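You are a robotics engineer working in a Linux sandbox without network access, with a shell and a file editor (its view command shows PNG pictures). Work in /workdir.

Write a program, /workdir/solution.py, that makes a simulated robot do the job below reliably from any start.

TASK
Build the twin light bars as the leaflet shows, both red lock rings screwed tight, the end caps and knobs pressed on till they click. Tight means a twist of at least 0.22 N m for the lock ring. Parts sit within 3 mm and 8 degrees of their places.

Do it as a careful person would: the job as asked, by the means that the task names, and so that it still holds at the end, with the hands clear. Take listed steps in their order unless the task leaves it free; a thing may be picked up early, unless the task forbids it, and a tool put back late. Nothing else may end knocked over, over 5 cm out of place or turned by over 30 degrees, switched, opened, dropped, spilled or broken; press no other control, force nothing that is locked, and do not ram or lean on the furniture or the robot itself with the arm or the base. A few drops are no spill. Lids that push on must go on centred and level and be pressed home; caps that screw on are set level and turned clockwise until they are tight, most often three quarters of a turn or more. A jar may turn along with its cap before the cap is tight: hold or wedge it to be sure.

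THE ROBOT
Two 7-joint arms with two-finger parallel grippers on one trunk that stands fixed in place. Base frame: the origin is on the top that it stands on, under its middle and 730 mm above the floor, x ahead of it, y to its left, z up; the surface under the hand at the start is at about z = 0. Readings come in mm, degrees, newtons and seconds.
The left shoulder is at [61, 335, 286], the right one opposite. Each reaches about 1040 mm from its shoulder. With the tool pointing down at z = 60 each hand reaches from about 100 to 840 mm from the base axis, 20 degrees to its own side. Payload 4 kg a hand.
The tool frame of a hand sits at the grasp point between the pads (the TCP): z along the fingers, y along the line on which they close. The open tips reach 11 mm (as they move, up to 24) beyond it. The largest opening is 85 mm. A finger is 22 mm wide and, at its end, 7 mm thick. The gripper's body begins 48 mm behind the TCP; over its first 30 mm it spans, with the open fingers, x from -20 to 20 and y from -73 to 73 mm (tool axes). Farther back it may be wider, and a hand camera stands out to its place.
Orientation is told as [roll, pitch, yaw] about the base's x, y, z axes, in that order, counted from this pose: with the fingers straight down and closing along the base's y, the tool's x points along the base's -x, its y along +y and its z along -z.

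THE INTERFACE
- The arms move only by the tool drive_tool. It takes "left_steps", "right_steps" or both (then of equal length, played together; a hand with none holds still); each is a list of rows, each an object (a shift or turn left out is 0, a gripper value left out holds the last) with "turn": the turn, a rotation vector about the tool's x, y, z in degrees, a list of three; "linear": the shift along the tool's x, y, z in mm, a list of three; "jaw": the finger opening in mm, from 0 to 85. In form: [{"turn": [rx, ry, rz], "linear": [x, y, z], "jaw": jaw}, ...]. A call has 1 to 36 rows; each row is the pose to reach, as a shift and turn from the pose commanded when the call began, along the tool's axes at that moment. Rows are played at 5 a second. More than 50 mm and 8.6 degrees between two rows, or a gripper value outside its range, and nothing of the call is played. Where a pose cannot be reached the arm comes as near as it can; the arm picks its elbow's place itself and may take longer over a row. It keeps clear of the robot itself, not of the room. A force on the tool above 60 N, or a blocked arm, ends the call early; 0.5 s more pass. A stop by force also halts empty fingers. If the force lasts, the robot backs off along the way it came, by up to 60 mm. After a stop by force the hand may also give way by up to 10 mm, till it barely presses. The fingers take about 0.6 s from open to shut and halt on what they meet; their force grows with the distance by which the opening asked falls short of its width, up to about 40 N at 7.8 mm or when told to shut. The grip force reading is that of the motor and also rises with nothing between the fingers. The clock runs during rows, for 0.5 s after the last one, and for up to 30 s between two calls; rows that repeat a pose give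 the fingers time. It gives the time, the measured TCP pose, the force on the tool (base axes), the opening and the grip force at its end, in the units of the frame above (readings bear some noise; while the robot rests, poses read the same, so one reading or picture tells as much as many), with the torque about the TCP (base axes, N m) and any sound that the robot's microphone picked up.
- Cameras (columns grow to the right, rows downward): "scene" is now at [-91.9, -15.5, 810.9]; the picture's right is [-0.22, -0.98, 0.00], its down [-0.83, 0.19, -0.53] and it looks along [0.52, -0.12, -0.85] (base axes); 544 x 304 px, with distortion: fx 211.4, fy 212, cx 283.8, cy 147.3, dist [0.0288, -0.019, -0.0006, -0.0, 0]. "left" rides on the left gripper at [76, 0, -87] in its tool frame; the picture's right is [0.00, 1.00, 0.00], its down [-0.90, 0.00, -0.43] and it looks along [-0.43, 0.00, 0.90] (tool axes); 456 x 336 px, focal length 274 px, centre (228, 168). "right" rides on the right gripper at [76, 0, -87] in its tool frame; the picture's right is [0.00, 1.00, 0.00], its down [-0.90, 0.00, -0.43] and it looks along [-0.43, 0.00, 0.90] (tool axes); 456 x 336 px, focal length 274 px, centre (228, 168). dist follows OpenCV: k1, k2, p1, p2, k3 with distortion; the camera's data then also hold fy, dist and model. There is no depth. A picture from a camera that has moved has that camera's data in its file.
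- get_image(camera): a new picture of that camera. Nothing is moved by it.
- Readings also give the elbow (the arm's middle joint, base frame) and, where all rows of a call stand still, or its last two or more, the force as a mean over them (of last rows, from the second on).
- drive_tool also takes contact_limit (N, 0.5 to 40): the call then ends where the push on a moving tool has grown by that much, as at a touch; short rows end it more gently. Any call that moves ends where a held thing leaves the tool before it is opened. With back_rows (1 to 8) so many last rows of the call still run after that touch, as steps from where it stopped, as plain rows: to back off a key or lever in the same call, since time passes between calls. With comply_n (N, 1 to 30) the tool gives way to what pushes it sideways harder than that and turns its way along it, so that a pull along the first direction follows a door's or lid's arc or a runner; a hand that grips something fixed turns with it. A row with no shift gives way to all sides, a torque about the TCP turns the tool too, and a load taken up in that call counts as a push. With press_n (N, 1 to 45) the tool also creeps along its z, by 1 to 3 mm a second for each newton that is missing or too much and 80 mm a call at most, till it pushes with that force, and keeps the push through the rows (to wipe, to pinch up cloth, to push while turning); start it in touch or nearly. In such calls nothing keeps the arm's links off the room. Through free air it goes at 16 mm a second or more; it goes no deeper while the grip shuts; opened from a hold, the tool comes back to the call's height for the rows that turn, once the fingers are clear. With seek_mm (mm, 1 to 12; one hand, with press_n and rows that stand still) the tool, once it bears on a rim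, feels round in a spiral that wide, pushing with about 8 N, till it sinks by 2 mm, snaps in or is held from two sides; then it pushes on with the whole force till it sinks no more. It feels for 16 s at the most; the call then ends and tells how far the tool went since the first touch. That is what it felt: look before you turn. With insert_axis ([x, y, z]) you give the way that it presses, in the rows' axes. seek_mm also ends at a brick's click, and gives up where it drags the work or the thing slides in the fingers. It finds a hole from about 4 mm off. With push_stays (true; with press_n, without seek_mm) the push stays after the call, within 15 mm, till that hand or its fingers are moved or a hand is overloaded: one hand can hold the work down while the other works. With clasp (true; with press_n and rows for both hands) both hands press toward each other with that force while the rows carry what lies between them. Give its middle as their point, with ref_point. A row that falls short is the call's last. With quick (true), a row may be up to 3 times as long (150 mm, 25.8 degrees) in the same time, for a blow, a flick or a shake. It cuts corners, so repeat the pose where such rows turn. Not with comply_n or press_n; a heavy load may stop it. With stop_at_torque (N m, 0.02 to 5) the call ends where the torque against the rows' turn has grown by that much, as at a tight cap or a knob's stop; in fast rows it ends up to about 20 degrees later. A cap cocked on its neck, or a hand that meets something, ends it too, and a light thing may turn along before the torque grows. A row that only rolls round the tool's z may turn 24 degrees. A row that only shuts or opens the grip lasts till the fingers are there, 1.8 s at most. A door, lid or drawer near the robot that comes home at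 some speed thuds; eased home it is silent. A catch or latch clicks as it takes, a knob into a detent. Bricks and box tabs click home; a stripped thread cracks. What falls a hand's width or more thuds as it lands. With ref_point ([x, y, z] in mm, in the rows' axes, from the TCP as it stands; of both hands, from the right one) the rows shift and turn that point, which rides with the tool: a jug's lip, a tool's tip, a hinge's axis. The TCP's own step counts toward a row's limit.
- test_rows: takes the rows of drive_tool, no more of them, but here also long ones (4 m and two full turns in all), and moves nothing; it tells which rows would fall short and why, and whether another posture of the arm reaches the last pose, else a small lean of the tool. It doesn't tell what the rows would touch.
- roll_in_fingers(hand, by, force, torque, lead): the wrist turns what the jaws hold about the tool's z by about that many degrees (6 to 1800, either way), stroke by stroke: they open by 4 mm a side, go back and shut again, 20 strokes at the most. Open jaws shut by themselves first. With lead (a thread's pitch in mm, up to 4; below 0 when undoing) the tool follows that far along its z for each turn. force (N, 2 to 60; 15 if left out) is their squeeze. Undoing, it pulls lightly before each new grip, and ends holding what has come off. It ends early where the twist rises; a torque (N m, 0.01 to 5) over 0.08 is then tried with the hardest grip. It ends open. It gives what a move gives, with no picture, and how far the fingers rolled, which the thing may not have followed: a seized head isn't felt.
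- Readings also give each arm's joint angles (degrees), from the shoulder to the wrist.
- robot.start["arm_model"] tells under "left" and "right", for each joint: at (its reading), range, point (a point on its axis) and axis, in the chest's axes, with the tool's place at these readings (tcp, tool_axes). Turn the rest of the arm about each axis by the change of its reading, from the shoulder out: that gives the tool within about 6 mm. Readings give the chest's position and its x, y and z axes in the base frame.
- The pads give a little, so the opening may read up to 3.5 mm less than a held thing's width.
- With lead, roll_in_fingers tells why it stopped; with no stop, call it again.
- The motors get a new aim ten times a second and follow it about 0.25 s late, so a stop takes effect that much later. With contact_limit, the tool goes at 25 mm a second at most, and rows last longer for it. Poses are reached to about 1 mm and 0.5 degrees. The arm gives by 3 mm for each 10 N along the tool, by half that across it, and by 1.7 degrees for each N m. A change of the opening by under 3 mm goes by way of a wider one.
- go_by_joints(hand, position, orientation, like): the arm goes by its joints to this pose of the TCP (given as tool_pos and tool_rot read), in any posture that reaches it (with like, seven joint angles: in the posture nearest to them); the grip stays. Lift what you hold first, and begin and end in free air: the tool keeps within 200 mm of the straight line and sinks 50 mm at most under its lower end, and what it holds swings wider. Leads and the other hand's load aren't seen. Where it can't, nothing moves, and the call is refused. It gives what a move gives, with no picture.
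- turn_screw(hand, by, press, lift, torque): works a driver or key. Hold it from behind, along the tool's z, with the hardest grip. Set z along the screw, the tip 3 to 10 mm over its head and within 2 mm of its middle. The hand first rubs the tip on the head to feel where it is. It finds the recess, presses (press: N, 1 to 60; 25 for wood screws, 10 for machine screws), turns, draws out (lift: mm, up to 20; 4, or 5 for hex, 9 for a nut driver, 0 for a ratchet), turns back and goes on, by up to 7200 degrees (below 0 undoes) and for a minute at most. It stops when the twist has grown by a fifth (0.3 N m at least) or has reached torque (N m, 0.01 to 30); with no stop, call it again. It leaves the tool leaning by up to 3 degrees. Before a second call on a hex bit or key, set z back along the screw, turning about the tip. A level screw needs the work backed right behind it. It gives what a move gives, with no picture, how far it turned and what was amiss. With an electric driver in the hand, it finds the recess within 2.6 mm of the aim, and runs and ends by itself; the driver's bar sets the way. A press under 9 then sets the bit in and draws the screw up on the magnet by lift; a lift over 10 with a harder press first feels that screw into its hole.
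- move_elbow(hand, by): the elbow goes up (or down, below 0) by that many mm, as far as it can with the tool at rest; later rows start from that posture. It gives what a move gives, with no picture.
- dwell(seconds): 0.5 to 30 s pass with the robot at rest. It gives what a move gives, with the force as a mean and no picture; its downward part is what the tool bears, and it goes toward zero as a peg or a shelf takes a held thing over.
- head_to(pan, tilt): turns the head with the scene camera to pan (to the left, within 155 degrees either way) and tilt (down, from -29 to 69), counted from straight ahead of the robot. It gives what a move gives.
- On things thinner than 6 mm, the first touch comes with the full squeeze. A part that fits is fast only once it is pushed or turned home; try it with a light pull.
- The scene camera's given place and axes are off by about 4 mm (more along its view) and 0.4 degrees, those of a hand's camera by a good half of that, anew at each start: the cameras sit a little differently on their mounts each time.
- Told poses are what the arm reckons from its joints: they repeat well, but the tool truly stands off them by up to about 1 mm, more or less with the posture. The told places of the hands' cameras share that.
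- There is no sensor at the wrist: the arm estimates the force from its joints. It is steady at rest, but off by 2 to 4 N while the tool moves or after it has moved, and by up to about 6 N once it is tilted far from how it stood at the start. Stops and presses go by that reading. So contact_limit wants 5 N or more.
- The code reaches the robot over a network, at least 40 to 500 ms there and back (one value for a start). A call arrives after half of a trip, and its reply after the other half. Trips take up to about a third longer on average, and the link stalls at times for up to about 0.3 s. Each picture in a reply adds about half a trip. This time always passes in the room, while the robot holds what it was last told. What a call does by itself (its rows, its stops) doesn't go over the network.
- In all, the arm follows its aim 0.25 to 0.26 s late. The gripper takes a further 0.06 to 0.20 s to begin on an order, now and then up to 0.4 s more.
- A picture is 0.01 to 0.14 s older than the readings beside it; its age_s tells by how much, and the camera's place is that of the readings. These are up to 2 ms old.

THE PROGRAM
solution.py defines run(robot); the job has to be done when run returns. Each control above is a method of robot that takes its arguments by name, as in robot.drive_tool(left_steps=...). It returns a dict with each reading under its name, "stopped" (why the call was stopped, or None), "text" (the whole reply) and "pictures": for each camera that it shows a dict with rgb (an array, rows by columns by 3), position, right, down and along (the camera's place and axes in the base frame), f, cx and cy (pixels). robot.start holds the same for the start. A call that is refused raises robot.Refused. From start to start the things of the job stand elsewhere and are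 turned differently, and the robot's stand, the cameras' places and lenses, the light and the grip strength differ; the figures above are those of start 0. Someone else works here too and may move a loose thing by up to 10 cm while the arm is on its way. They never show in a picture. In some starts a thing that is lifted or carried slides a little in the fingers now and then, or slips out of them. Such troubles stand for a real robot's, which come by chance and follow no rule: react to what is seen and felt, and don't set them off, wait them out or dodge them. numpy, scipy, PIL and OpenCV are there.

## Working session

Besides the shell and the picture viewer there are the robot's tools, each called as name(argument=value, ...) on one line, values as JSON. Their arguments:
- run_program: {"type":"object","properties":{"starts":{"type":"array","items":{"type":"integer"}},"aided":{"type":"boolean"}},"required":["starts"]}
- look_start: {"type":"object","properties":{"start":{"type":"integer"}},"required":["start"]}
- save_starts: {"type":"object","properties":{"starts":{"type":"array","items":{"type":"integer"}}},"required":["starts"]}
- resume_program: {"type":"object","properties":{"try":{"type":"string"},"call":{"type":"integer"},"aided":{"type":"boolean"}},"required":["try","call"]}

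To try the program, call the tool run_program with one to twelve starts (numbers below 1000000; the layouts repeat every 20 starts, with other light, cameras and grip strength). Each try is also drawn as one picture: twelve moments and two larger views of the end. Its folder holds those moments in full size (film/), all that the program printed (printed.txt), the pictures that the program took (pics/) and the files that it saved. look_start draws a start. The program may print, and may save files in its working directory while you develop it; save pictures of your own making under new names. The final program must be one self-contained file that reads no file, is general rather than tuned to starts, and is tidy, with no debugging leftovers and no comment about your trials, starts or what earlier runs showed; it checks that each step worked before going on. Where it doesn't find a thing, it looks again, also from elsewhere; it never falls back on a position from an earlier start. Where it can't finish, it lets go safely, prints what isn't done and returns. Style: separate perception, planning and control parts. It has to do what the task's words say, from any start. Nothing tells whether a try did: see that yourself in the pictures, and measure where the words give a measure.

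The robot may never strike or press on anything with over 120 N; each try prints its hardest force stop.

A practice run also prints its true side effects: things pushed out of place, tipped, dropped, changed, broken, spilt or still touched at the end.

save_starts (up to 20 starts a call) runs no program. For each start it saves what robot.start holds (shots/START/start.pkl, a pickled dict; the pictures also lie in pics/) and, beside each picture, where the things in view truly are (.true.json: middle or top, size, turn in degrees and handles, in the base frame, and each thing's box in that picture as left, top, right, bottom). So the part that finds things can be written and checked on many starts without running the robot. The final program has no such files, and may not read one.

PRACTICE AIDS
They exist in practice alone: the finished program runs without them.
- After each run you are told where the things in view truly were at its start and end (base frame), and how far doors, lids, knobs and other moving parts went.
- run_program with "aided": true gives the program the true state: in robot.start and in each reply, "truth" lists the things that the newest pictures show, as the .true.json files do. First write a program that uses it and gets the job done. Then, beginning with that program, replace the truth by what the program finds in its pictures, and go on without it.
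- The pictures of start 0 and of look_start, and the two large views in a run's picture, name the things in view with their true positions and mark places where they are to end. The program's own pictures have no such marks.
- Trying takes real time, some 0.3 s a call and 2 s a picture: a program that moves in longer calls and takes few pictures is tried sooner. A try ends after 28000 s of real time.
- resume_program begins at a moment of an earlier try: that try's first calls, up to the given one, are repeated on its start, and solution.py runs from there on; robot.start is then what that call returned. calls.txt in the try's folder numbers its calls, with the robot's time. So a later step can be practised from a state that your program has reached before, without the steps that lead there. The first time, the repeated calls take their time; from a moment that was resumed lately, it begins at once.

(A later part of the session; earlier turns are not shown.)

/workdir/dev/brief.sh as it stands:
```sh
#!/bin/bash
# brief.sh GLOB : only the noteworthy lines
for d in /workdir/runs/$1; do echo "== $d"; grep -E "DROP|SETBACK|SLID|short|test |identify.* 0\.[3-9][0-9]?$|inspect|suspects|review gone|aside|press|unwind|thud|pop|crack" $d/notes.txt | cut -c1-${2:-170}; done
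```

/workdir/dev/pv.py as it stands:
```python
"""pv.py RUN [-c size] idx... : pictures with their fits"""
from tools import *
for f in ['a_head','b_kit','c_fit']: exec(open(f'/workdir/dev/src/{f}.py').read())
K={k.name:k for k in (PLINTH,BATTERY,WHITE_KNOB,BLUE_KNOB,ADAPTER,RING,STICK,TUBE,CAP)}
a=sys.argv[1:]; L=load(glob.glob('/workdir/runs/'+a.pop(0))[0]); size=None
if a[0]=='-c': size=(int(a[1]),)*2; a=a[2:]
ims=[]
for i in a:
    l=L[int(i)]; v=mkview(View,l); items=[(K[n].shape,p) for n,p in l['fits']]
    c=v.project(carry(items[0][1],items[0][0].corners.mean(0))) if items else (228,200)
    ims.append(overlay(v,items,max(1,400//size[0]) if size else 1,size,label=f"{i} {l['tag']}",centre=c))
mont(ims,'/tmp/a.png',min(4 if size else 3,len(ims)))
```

```bash
cd /workdir/dev; ./brief.sh '023_start11' 220 | head -64
```

```text
== /workdir/runs/023_start11
    -1 DROPS [('white knob', 1), ('light stick', 2), ('end cap', 1)]
    58 DROP white knob [337.9 320.8  93.6]
    58 SETBACK the white knob slipped out of the fingers
    73 suspects white knob [360 325  16] [348 268 103] [ 12 -85  16] [360 324   8] [318  37   8] [309 196  39] [345  61  53]
    73 inspect white knob [360. 325.  16.] left 4
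    77 identify white knob [360.  324.5   8.5] lean 2 0.51 0.98 overlap 0.0 0.51
    94 DROP fake slide foot adapter [-4.3  4.7 -4.5]
    103 SETBACK the foot adapter is not down on its seat
    118 suspects foot adapter [ 400 -152    8] [198 102   8] [375  30  26] [328 400  26] [380  58  48] [478  85   8] [346 -35  58] [345  60  53]
    118 inspect foot adapter [ 400.  -152.5    8. ] right 4
    122 identify foot adapter [ 396.8 -142.5    9.6] lean 104 0.57 0.8 overlap 0.0 0.51
    122 plan foot adapter aside right 35.5 25.8 [ 400.7 -146.9   25.8] [53.1 25.3 -0. ] -73 [214.6  18.8  27.3] [-23.4 -13.5   0. ] -60 ends at lean 18
    125 inspect foot adapter [222.5   5.   20.5] left 4
    129 identify foot adapter [219.9  10.8  13. ] lean 0 0.68 0.89 overlap 0.0 0.64
    129 test left hand would fall short: row 23, 24, 25, 26, 27, 28, 29 (row 23: joint 6, 7 at its end (1 is at the shoulder); short by 16.0 mm and 98.0 degrees; another posture of the arm reaches the last pose)
    153 DROP light stick [ 388.  -210.8   17.2]
    153 SETBACK the light stick slipped out of the fingers
    168 suspects light stick [ 388 -210  103] [ 388 -202    8] [ 388 -260  103] [ 202 -410   48] [355 -45  80] [470 300  26] [380  78  48] [345 -62  16] [330 375  62] [ 388 -209   54] [ 374 -160   11] [346  60  53]
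    168 inspect light stick [ 387.5 -210.   103. ] right 4
    172 identify light stick [ 387.7 -209.    54.1] lean 0 0.73 0.83 overlap 0.0 0.66
    209 DROP end cap [331.6 133.6 278. ]
    209 reply None ['thud'] [-0.6  0.2  0.4]
    209 SETBACK the end cap slipped out of the fingers
    224 suspects end cap [392 408  26] [352 -60   8] [340 185   8] [331 134 256] [346  60  53]
    224 inspect end cap [392.5 407.5  26. ] left 4
    228 identify end cap [389.1 410.3  13.3] lean 89 0.65 0.89 overlap 0.0 0.61
    232 DROP short push end cap
    233 reply stopped in row 16 (left hand): the force on the tool changed by as much as was asked; the comma ['thud', 'snap'] [-1.3 -0.8 -0.8]
    233 press -0.3 ['thud', 'snap']
    234 SETBACK no end cap is found within reach
    248 review gone end cap [382.1 416.8  13.2] 0.67
    249 suspects end cap [390 408  26] [345 188   8] [355 -62  26] [389 410  10] [345  61  53]
    249 inspect end cap [390.  407.5  26. ] left 4
    253 identify end cap [389.  410.3  13.3] lean 90 0.64 0.89 overlap 0.0 0.61
    253 SETBACK no end cap is found within reach
    267 review gone end cap [382.1 416.8  13.4] 0.68
    268 suspects end cap [390 408  16] [348 185   8] [382 -48  16] [389 410  10] [346  61  53]
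    268 inspect end cap [390.  407.5  16. ] left 4
    272 identify end cap [389.  410.2  13.4] lean 90 0.65 0.87 overlap 0.0 0.61
    272 SETBACK no end cap is found within reach
    286 review gone end cap [382.1 416.7  13.4] 0.7
    287 suspects end cap [392 408  26] [355 -60   8] [342 182   8] [389 410  10] [345  60  53]
    287 inspect end cap [392.5 407.5  26. ] left 4
    291 identify end cap [389.1 410.3  13.5] lean 90 0.67 0.9 overlap 0.0 0.64
    291 SETBACK no end cap is found within reach
    305 review gone end cap [382.1 416.8  13.6] 0.71
    306 suspects end cap [390 405  26] [345 188   8] [355 -60  26] [389 410  10] [345  61  53]
    306 inspect end cap [390. 405.  26.] left 4
    310 identify end cap [389.1 410.4  13.7] lean 89 0.63 0.9 overlap 0.0 0.6
    310 SETBACK no end cap is found within reach
    324 review gone end cap [382.1 416.8  13.6] 0.66
    325 suspects end cap [390 408  16] [348 185   8] [380 -45  26] [389 410  10] [345  60  53]
    325 inspect end cap [390.  407.5  16. ] left 4
    329 identify end cap [389.1 410.2  13.6] lean 90 0.64 0.9 overlap 0.0 0.61
    329 SETBACK no end cap is found within reach
    343 review gone end cap [382.1 416.7  13.6] 0.68
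    344 suspects end cap [392 408  26] [352 -62   8] [342 182   8] [389 410  10] [346  60  53]
    344 inspect end cap [392.5 407.5  26. ] left 4
    348 identify end cap [389.1 410.3  13.5] lean 90 0.67 0.9 overlap 0.0 0.63
    348 SETBACK no end cap is found within reach
    362 review gone end cap [382.1 416.7  13.4] 0.69
    363 suspects end cap [390 405  26] [355 -62  16] [348 188   8] [389 410  10] [345  61  53]
    363 inspect end cap [390. 405.  26.] left 4
```

```bash
cd /workdir/runs; grep -h -B3 -A4 "short push" 023_*/notes.txt | cut -c1-130 | grep -v " over\| held\| plinth\| tower" | head -70; grep -B8 "SETBACK the blue knob is not on" 023_start8/notes.txt | cut -c1-150; grep -B3 "SETBACK the right arm fell" 023_start16/notes.txt | cut -c1-400; grep -B3 "has slid" 023_*/notes.txt | cut -c1-130
```

```text
    60 DROP short push white knob
    61 seated white knob [ 0.2 -0.   1.6] 0.95 0.76
    61 reply stopped in row 14 (right hand): the force on the tool changed by as much as was asked; the comm ['snap'] [-0.6 -0.2  
    61 press -0.1 ['snap']
--
    232 DROP short push end cap
    233 seated end cap [ 0.3 -0.4  1.5] 0.6 0.72
    233 reply stopped in row 16 (right hand): the force on the tool changed by as much as was asked; the comm ['snap'] [ 0.2 -1.3 
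    233 press -0.1 ['snap']
--
    232 DROP short push end cap
    233 seated end cap [-0.1  0.1  1.7] 0.51 0.71
    233 reply stopped in row 16 (left hand): the force on the tool changed by as much as was asked; the comma ['thud', 'snap'] [-1
    233 press -0.3 ['thud', 'snap']
--
    318 DROP short push end cap
    319 seated end cap [0.2 0.1 1.2] 0.32 0.74
    319 reply stopped in row 15 (left hand): the force on the tool changed by as much as was asked; the comma ['snap'] [-0.8  1.5 
    319 press 0.1 ['snap']
--
    285 DROP short push end cap
    286 seated end cap [ 0.1 -0.2  1.2] 0.51 0.67
    286 reply stopped in row 15 (right hand): the force on the tool changed by as much as was asked; the comm ['snap'] [-3.3  3.1 
    286 press -0.4 ['snap']
--
    95 DROP short push blue knob
    96 seated blue knob [0.2 0.1 1.8] 0.95 0.71
    96 reply stopped in row 13 (right hand): the force on the tool changed by as much as was asked; the comm ['snap'] [-1.1  1.7  
    96 press 0.1 ['snap']
--
    154 DROP short push blue knob
    154 unwind failed [ -83.7   19.   -81.    88.6 -161.3  -88.4 -117.3]
    154 short [320.5  18.2 125.9] [ 0. -0.  0.] 129.686804816606 [330.2  84.  280.6] [  24.1   10.8  -21.8  100.5 -175.6  -69.3 -1
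    155 seated blue knob [-0.2 -0.1  2.2] 0.83 0.32
--
    287 DROP short push end cap
    288 seated end cap [0.  0.4 1.8] 0.49 0.77
    288 reply stopped in row 15 (left hand): the force on the tool changed by as much as was asked; the comma ['snap'] [-1.   1.9 
    288 press -0.4 ['snap']
    153 plinth [ 0.2 -0.1] -90.31 0.78
    154 held [-0.  0.] 0.87
    154 over [-0.1 -0. ]
    154 DROP short push blue knob
    154 unwind failed [ -83.7   19.   -81.    88.6 -161.3  -88.4 -117.3]
    154 short [320.5  18.2 125.9] [ 0. -0.  0.] 129.686804816606 [330.2  84.  280.6] [  24.1   10.8  -21.8  100.5 -175.6  -69.3 -175.4] ['left hand ou
    155 plinth [-0.  -0.3] -90.25 0.85
    155 seated blue knob [-0.2 -0.1  2.2] 0.83 0.32
    155 SETBACK the blue knob is not on its seat
    157 grip [-0.5 -0.  -0. ] 24.8 [ 28.1  38.3 -35.  131.9  51.3  24.9 -73.6]
    158 held [-0.4  0.1] 0.62
    158 short [ 226.6 -104.7   35.5] [20.5 -5.3  0. ] 122.00279742383842 [ 228.1 -102.9   54.6] [  17.1   29.5  -27.7  145.2   12.    -0.7 -112. ] ['right hand out of reach, approached as far as the arm can: row 3 (row 3: joint 4 at its end (1 is at the shoulder); short by 3.0 mm and 1.0 degrees)', "right joints allow a turn about the tool's z of: [250.0, -360.0]"]
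    158 SETBACK the right arm fell short
023_start10/notes.txt-    140 grip [0.1 0.7 0.2] 15.1 [-15.3  42.6 -51.  107.5  42.7  51.1 -50.7]
023_start10/notes.txt-    140 DROP fake slide light stick [3.8 2.1 6.4]
023_start10/notes.txt-    141 held [-0.  0.] 0.22
023_start10/notes.txt:    141 SETBACK the light stick has slid in the fingers
--
023_start14/notes.txt-    110 locate battery pack [ 220.2 -132.6    0. ] [ 0.2 -0.1] 0 0.95 0.82
023_start14/notes.txt-    110 grip [-0.   0.1 -0.3] 36.1 [ 51.6  40.9 -28.2 119.2  84.2  18.9 -82. ]
023_start14/notes.txt-    111 held [-0.2  0. ] 0.41
023_start14/notes.txt:    111 SETBACK the battery pack has slid in the fingers
--
023_start14/notes.txt-    139 locate white knob [160.6 399.8   0. ] [0.4 0.2] 0 0.6 0.68
023_start14/notes.txt-    139 grip [-0.7  0.3  0.4] 19.8 [-70.5  43.7 -28.  137.4  19.9  34.  -35.2]
023_start14/notes.txt-    140 held [-0.6 -0. ] 0.19
023_start14/notes.txt:    140 SETBACK the white knob has slid in the fingers
--
023_start18/notes.txt-    145 grip [-0.7 -1.1 -0.1] 27.5 [ 48.1  52.2 -53.3  95.8  48.2  57.5 -38.1]
023_start18/notes.txt-    145 DROP fake slide diffuser tube [5.8 3.2 3.6]
023_start18/notes.txt-    146 held [-0.1  0. ] 0.06
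023_start18/notes.txt:    146 SETBACK the diffuser tube has slid in the fingers
--
023_start8/notes.txt-    126 grip [ 0.8  0.4 -0.5] 20.0 [ -7.7  56.1 -43.5 106.2  31.8  65.1 -36.3]
023_start8/notes.txt-    126 DROP fake slide blue knob [ 6.6 -0.7 -0.1]
023_start8/notes.txt-    127 held [1.1 0.1] 0.28
023_start8/notes.txt:    127 SETBACK the blue knob has slid in the fingers
```

```bash
cd /workdir/dev; python3 pv.py 023_start11 225 226 227 228 95 102; cd ../runs;  p(){ echo "== $1"; awk -v a=$2 -v b=$3 '$1>=a && $1<=b' $1/notes.txt | cut -c1-${4:-150}; }; p 023_start11 94 103; grep -n "unwind\|short\| grip " 023_start8/notes.txt | cut -c1-330; grep -n "go_by_joints" 023_start8/calls.txt | cut -c1-300
```

```text
== 023_start11
    94 locate foot adapter [ 400.3 -161.1    0. ] [0.2 0.2] 1 0.44 0.72
    94 grip [ 0.1 -0.  -0.6] 20.7 [  1.1  49.8 -43.3 108.   44.5  52.2 -22.6]
    94 DROP fake slide foot adapter [-4.3  4.7 -4.5]
    95 held [-0.1 -0. ] 0.51
    95 plinth [-0.7  0.4] -89.67 0.71
    96 held [-0.  0.] 0.44
    96 over [ 0.3 -0.1]
    96 push 3.6 []
    97 held [0.1 0. ] 0.5
    97 plinth [ 0.1 -0. ] -89.62 0.73
    98 held [-0.1  0. ] 0.43
    98 over [0.5 0.3]
    98 push 3.7 []
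    99 held [0. 0.] 0.51
    99 plinth [0. 0.] -89.68 0.71
    100 held [0.7 0. ] 0.35
    100 over [ 1.3 -0.2]
    100 push 3.7 []
    101 held [1.4 0. ] 0.53
    101 plinth [-0.  -0.1] -89.62 0.72
    102 held [ 0.1 -0.1] 0.48
    102 over [0.5 0.9]
    102 push 3.4 []
    103 seated foot adapter [ 0.2 -0.1 -2.1] 0.03 0.24
    103 SETBACK the foot adapter is not down on its seat
34:    53 grip [ 0.3  0.2 -0.3] 36.0 [  9.   55.5 -43.3 118.5 -15.4  20.5 -69.1]
45:    58 grip [-0.2  0.2  0. ] 19.6 [ 43.4  38.  -32.5 133.3  30.1  21.1 -89.9]
59:    79 grip [ 0.2 -0.7 -0.1] 20.0 [ 18.5  56.2 -69.6 124.3  84.3  63.5  42.5]
67:    86 grip [ 0.2 -0.3 -0.1] 20.0 [ 61.3  62.2 -47.5  91.3  81.   71.5  34.2]
75:    93 grip [ 0.1 -0.2 -0. ] 19.6 [  3.4  41.4 -44.5 136.4  52.   34.2 -56.2]
87:    98 grip [ 0.  -0.1 -0.1] 20.0 [ 39.1  54.7 -47.8 105.8  42.7  63.4 -29.5]
98:    117 test left hand would fall short: row 21, 22 (row 21: the arm would meet the other arm; short by 7.0 mm and 123.0 degrees; another posture of the arm reaches the last pose)
102:    119 grip [-0.2  0.9 -0.3] 20.0 [ 17.7  47.8 -39.  131.3 -10.1  -5.5 -94.7]
110:    126 grip [ 0.8  0.4 -0.5] 20.0 [ -7.7  56.1 -43.5 106.2  31.8  65.1 -36.3]
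122:    148 grip [ 0.2 -0.3 -0.1] 20.0 [  41.2   48.8  -26.8  110.8    4.1    0.3 -141.9]
137:    154 DROP short push blue knob
138:    154 unwind failed [ -83.7   19.   -81.    88.6 -161.3  -88.4 -117.3]
139:    154 short [320.5  18.2 125.9] [ 0. -0.  0.] 129.686804816606 [330.2  84.  280.6] [  24.1   10.8  -21.8  100.5 -175.6  -69.3 -175.4] ['left hand out of reach, approached as far as the arm can: row 23 (row 23: joint 5, 7 at its end (1 is at the shoulder); short by 19.0 mm and 1.0 degrees)', "left joints allow a turn about 
153:    176 grip [-0.2 -0.8  0.1] 20.0 [ 38.2  55.8 -57.8 121.3  89.4  77.    8.5]
159:    181 test left hand would fall short: row 11, 12, 13, 14 (row 11: joint 7 at its end (1 is at the shoulder); short by 0.0 mm and 60.0 degrees; another posture of the arm reaches the last pose)
161:    181 test left hand would fall short: row 7, 8, 9, 10, 11, 12, 13 (row 7: joint 7 at its end (1 is at the shoulder); short by 1.0 mm and 55.0 degrees; another posture of the arm reaches the last pose)
163:    181 test left hand would fall short: row 18, 19, 20, 21, 22, 23 (row 18: joint 6, 7 at its end (1 is at the shoulder); short by 4.0 mm and 59.0 degrees; another posture of the arm reaches the last pose)
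167:    183 grip [-0.4 -0.2  0.7] 20.0 [  8.8  38.4 -37.1 136.2  46.3  30.5 -46.6]
179:    188 grip [ 0.1 -0.4  0.1] 20.8 [  3.1  40.1 -32.1 122.6  44.6  29.2 -59.5]
190:    193 grip [0.2 0.2 0.3] 20.8 [ 13.8  61.6 -70.1 121.   73.2  59.9  49.5]
201:    198 grip [-0.2 -0.   0.1] 37.6 [  2.6  49.  -39.4 106.3  46.1  42.2 -38.8]
218:    204 grip [-0.5 -0.3  0.1] 37.6 [ -3.3  42.8 -35.  118.6  45.9  33.1 -45. ]
233:    208 test right hand would fall short: row 18, 19, 20, 21, 22, 23, 24, 25 (row 18: the arm would meet the robot's body; short by 8.0 mm and 112.0 degrees; another posture of the arm reaches the last pose)
237:    210 grip [-0.4 -0.3  0.1] 14.8 [ 74.9  43.1   9.5  84.   -8.1  53.7 -48.7]
250:    231 grip [-0.  -0.1  0.1] 14.8 [ 40.5  64.  -62.2  95.8  65.   67.1  17.3]
256:    236 test left hand would fall short: row 23, 24, 25, 26, 27, 28 (row 23: joint 4 at its end (1 is at the shoulder); short by 3.0 mm and 164.0 degrees; another posture of the arm reaches the last pose)
260:    238 grip [-0.3  0.  -0.1] 14.8 [-27.7  63.3 -53.8 107.5  26.8  57.6 -67.4]
267:    245 grip [-0.   0.3  0. ] 15.2 [ 46.3  56.6 -51.   76.7  44.7  67.6 -10.8]
279:    250 grip [-0.6 -0.2  0.3] 15.2 [ 55.3  47.9 -48.9  94.7  41.5  56.8 -42.4]
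291:    255 grip [-0.1  0.  -0.3] 28.0 [ 18.9  52.4 -41.7  84.1  38.4  58.2 -30.1]
303:    260 grip [-0.5  0.3 -0. ] 27.6 [  2.2  46.4 -48.3 103.4  44.2  51.2 -41.4]
315:    265 grip [-0.2  0.3 -0.1] 14.8 [ 56.   63.9 -72.2  86.2  61.5  75.9  39.3]
327:    270 grip [-0.1  0.4 -0.1] 14.8 [ 48.5  61.4 -47.2  61.8  42.9  62.5  -1.5]
339:    275 grip [ 0.2 -0.3 -0.6] 28.0 [-21.4  34.8 -50.8 129.7  47.6  36.8 -45.2]
351:    280 grip [0.1 0.3 0.7] 27.6 [  61.6   55.8  -30.5   68.9   22.8   53.5 -150.9]
363:    285 grip [-0.1 -0.  -0.7] 27.2 [ 34.7  57.  -52.7 100.2  56.4  53.3  38. ]
369:    287 DROP short push end cap
379:    291 grip [-0.1  0.4  0.2] 27.6 [ 43.1  60.2 -37.9  74.3  39.   58.3 -27.4]
2:2 8.5 s go_by_joints
308:308 666.1 s go_by_joints
323:323 706.3 s go_by_joints
423:423 962.2 s go_by_joints
472:472 1089.7 s go_by_joints
582:582 1423.6 s go_by_joints
620:620 1589.6 s go_by_joints
709:709 1810.9 s go_by_joints
853:853 2100.9 s go_by_joints
898:898 2190.7 s go_by_joints
```

View /tmp/a.png

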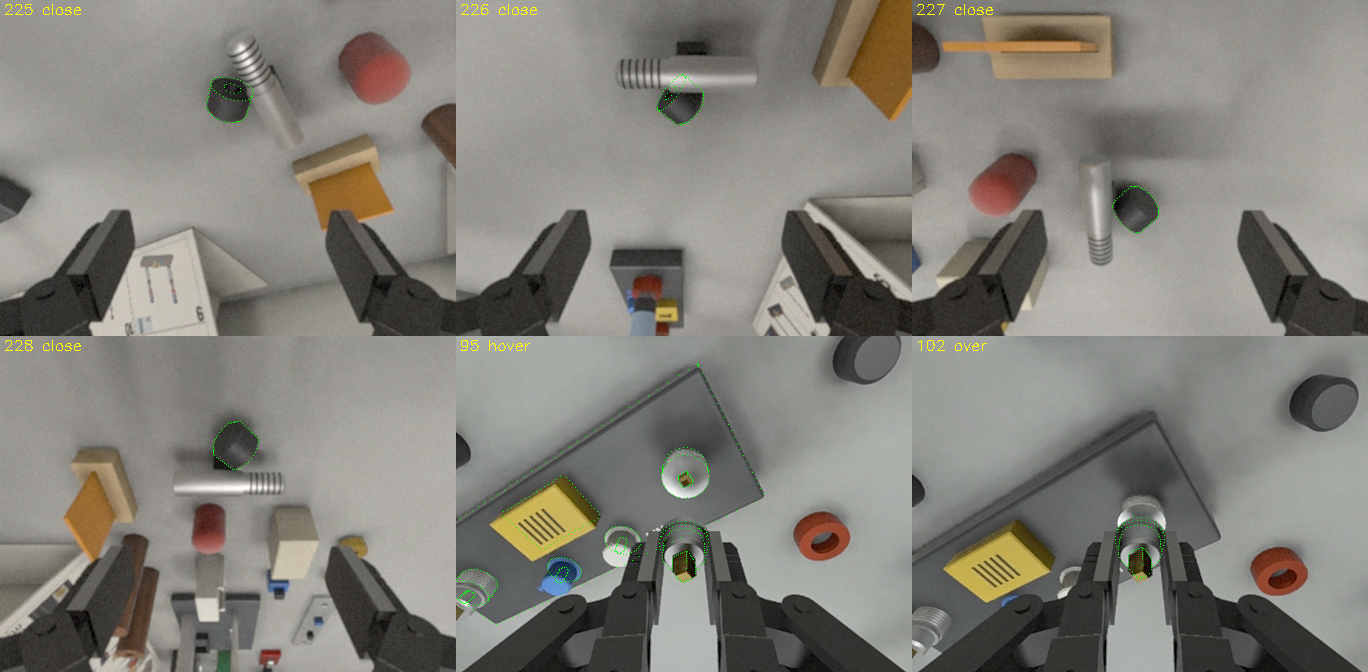

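```bash
cd /workdir/runs; p(){ echo "== $1"; awk -v a=$2 -v b=$3 '$1>=a && $1<=b' $1/notes.txt | cut -c1-${4:-150}; }; p 023_start8 146 183 170 | grep -v "held\|over\| plinth\|locate"; sed -n 415,428p 023_start8/calls.txt; sed -n 468,475p 023_start8/calls.txt; grep -c get_image <(head -423 023_start8/calls.txt);  grep -c get_image <(head -472 023_start8/calls.txt); grep -h "unwind failed" 0*/notes.txt; grep -h " grip " 02*/notes.txt | python3 -c "
import sys,re,numpy as np
J=np.array([re.findall(r'\[(.*?)\]',l)[-1].split() for l in sys.stdin],float); print(len(J),np.percentile(J[:,5],[0,1,2,5,10,50]))"
```

```text
== 023_start8
    146 plan blue knob to seat left 11.2 19.6 [ 254.2 -189.4   29.3] [-29.7   4.    0. ] -98 [311.2  21.3  58.3] [-10.3 -28.2   0. ] -20 ends at lean 0
    148 grip [ 0.2 -0.3 -0.1] 20.0 [  41.2   48.8  -26.8  110.8    4.1    0.3 -141.9]
    150 push 10.1 []
    152 push 9.7 []
    154 DROP short push blue knob
    154 unwind failed [ -83.7   19.   -81.    88.6 -161.3  -88.4 -117.3]
    154 short [320.5  18.2 125.9] [ 0. -0.  0.] 129.686804816606 [330.2  84.  280.6] [  24.1   10.8  -21.8  100.5 -175.6  -69.3 -175.4] ['left hand out of reach, approach
    155 seated blue knob [-0.2 -0.1  2.2] 0.83 0.32
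    155 SETBACK the blue knob is not on its seat
    170 seated blue knob [ 0.2 -0.  -5. ] 0.95 0.34
    170 suspects blue knob [322  18  26] [320  18  50] [345 -10  53]
    170 inspect blue knob [322.5  17.5  26. ] left 4
    174 marks -16.7 -0.0
    174 plan blue knob aside right 21.2 19.6 [317.7  14.3  62. ] [ -2.3 -33.4   0. ] -22 [ 240.7 -192.6   28.6] [-36.4 -21.    0. ] -60 ends at lean 18
    176 grip [-0.2 -0.8  0.1] 20.0 [ 38.2  55.8 -57.8 121.3  89.4  77.    8.5]
    177 inspect blue knob [ 245.  -200.    10.7] left 4
    181 marks -0.0 -16.0
    181 plan blue knob to seat left 11.3 19.6 [ 253.8 -196.5   29.3] [-4.6 29.6  0. ] -171 [310.4  19.8  58.3] [ -5.2 -29.6   0. ] -10 ends at lean 0
    181 test left hand would fall short: row 11, 12, 13, 14 (row 11: joint 7 at its end (1 is at the shoulder); short by 0.0 mm and 60.0 degrees; another posture of the a
    181 plan blue knob to seat left 12.7 19.6 [ 248.5 -192.9   29.3] [-15.1  13.2   0. ] -131 [315.   22.4  58.3] [-12.8 -15.3   0. ] -40 ends at lean 0
    181 test left hand would fall short: row 7, 8, 9, 10, 11, 12, 13 (row 7: joint 7 at its end (1 is at the shoulder); short by 1.0 mm and 55.0 degrees; another posture 
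    181 plan blue knob to seat left 22.2 19.6 [ 254.  -190.    28.5] [-25.1  31.1   0. ] 39 [307.6  15.8  57.5] [  7.  -39.4   0. ] -170 ends at lean 0
    181 test left hand would fall short: row 18, 19, 20, 21, 22, 23 (row 18: joint 6, 7 at its end (1 is at the shoulder); short by 4.0 mm and 59.0 degrees; another postu
    181 plan blue knob to seat right 22.7 19.6 [ 246.7 -195.8   28.5] [-6.3  7.8  0. ] -141 [316.7  18.1  57.5] [  0. -10.   0.] 0 ends at lean 0
    183 grip [-0.4 -0.2  0.7] 20.0 [  8.8  38.4 -37.1 136.2  46.3  30.5 -46.6]
415 920.1 s drive_tool
416 921.9 s drive_tool
417 923.2 s drive_tool
418 925.2 s drive_tool
419 934.6 s drive_tool
420 935.6 s drive_tool
421 941.3 s drive_tool
422 946.1 s drive_tool
423 962.2 s go_by_joints
424 970.2 s drive_tool
425 971.7 s drive_tool
426 972.0 s get_image
427 975.0 s drive_tool
428 979.5 s drive_tool
468 1071.9 s get_image
469 1077.2 s drive_tool
470 1077.5 s get_image
471 1087.6 s drive_tool
472 1089.7 s go_by_joints
473 1090.0 s test_rows
474 1098.2 s drive_tool
475 1100.5 s drive_tool
155
175
    154 unwind failed [ -83.7   19.   -81.    88.6 -161.3  -88.4 -117.3]
488 [-26.9     8.714  14.11   22.51   29.67   51.4  ]
```

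```bash
cd /workdir/runs; p(){ echo "== $1"; awk -v a=$2 -v b=$3 '$1>=a && $1<=b' $1/notes.txt | cut -c1-${4:-150}; }; p 023_start8 124 175 150 | grep -v "test\|suspects"; cd ../dev; python3 pv.py 023_start8 -c 130 147 148 149 150 152 155 172 173
```

```text
== 023_start8
    124 marks -0.0 -16.8
    124 identify blue knob [320.3 229.5   8. ] lean 1 0.92 0.99 overlap 0.0 0.91
    124 plan blue knob to seat left 10.9 19.6 [329.8 226.5  29.3] [ 9.  28.6 -0. ] 163 [311.   21.2  58.3] [-10.2 -28.2   0. ] -20 ends at lean 0
    125 locate blue knob [320.6 229.6   0. ] [0.3 0.2] 0 0.95 0.87
    126 locate blue knob [321.2 229.8   0. ] [0.6 0.1] 0 0.95 0.88
    126 grip [ 0.8  0.4 -0.5] 20.0 [ -7.7  56.1 -43.5 106.2  31.8  65.1 -36.3]
    126 DROP fake slide blue knob [ 6.6 -0.7 -0.1]
    127 held [1.1 0.1] 0.28
    127 SETBACK the blue knob has slid in the fingers
    128 held [1.3 0.1] 0.11
    128 inspect blue knob [ 245. -200.    8.] left 4
    132 marks -0.0 -16.4
    132 identify blue knob [ 252.9 -199.2    7.7] lean 1 0.84 0.99 overlap 0.0 0.83
    146 review plinth [0.2 0. ] 0.74
    146 plan blue knob to seat left 11.2 19.6 [ 254.2 -189.4   29.3] [-29.7   4.    0. ] -98 [311.2  21.3  58.3] [-10.3 -28.2   0. ] -20 ends at lean 
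    147 locate blue knob [ 252.6 -198.7    0. ] [-0.3  0.5] 0 0.95 0.91
    148 locate blue knob [ 252.6 -198.4    0. ] [0.  0.3] 0 0.95 0.88
    148 grip [ 0.2 -0.3 -0.1] 20.0 [  41.2   48.8  -26.8  110.8    4.1    0.3 -141.9]
    149 held [0.3 0.1] 0.89
    149 plinth [-0.4 -0. ] -90.32 0.79
    150 held [-0.  0.] 0.87
    150 over [-0.9  0.5]
    150 push 10.1 []
    151 held [-0.1  0.1] 0.88
    151 plinth [-0.   0.3] -90.32 0.78
    152 held [0.1 0. ] 0.81
    152 over [-0.5  0.2]
    152 push 9.7 []
    153 held [-0.2  0.1] 0.9
    153 plinth [ 0.2 -0.1] -90.31 0.78
    154 held [-0.  0.] 0.87
    154 over [-0.1 -0. ]
    154 DROP short push blue knob
    154 unwind failed [ -83.7   19.   -81.    88.6 -161.3  -88.4 -117.3]
    154 short [320.5  18.2 125.9] [ 0. -0.  0.] 129.686804816606 [330.2  84.  280.6] [  24.1   10.8  -21.8  100.5 -175.6  -69.3 -175.4] ['left hand ou
    155 plinth [-0.  -0.3] -90.25 0.85
    155 seated blue knob [-0.2 -0.1  2.2] 0.83 0.32
    155 SETBACK the blue knob is not on its seat
    169 review plinth [0.2 0. ] 0.68
    170 plinth [-0.3  0.3] -89.93 0.81
    170 seated blue knob [ 0.2 -0.  -5. ] 0.95 0.34
    170 inspect blue knob [322.5  17.5  26. ] left 4
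    174 marks -16.7 -0.0
    174 identify blue knob [323.8  15.6  43.2] lean 29 0.78 0.99 overlap 0.0 0.78
    174 plan blue knob aside right 21.2 19.6 [317.7  14.3  62. ] [ -2.3 -33.4   0. ] -22 [ 240.7 -192.6   28.6] [-36.4 -21.    0. ] -60 ends at lean 1
    175 locate blue knob [320.7  17.3  36.2] [ 0.1 -0.7] 2 0.95 0.77
```

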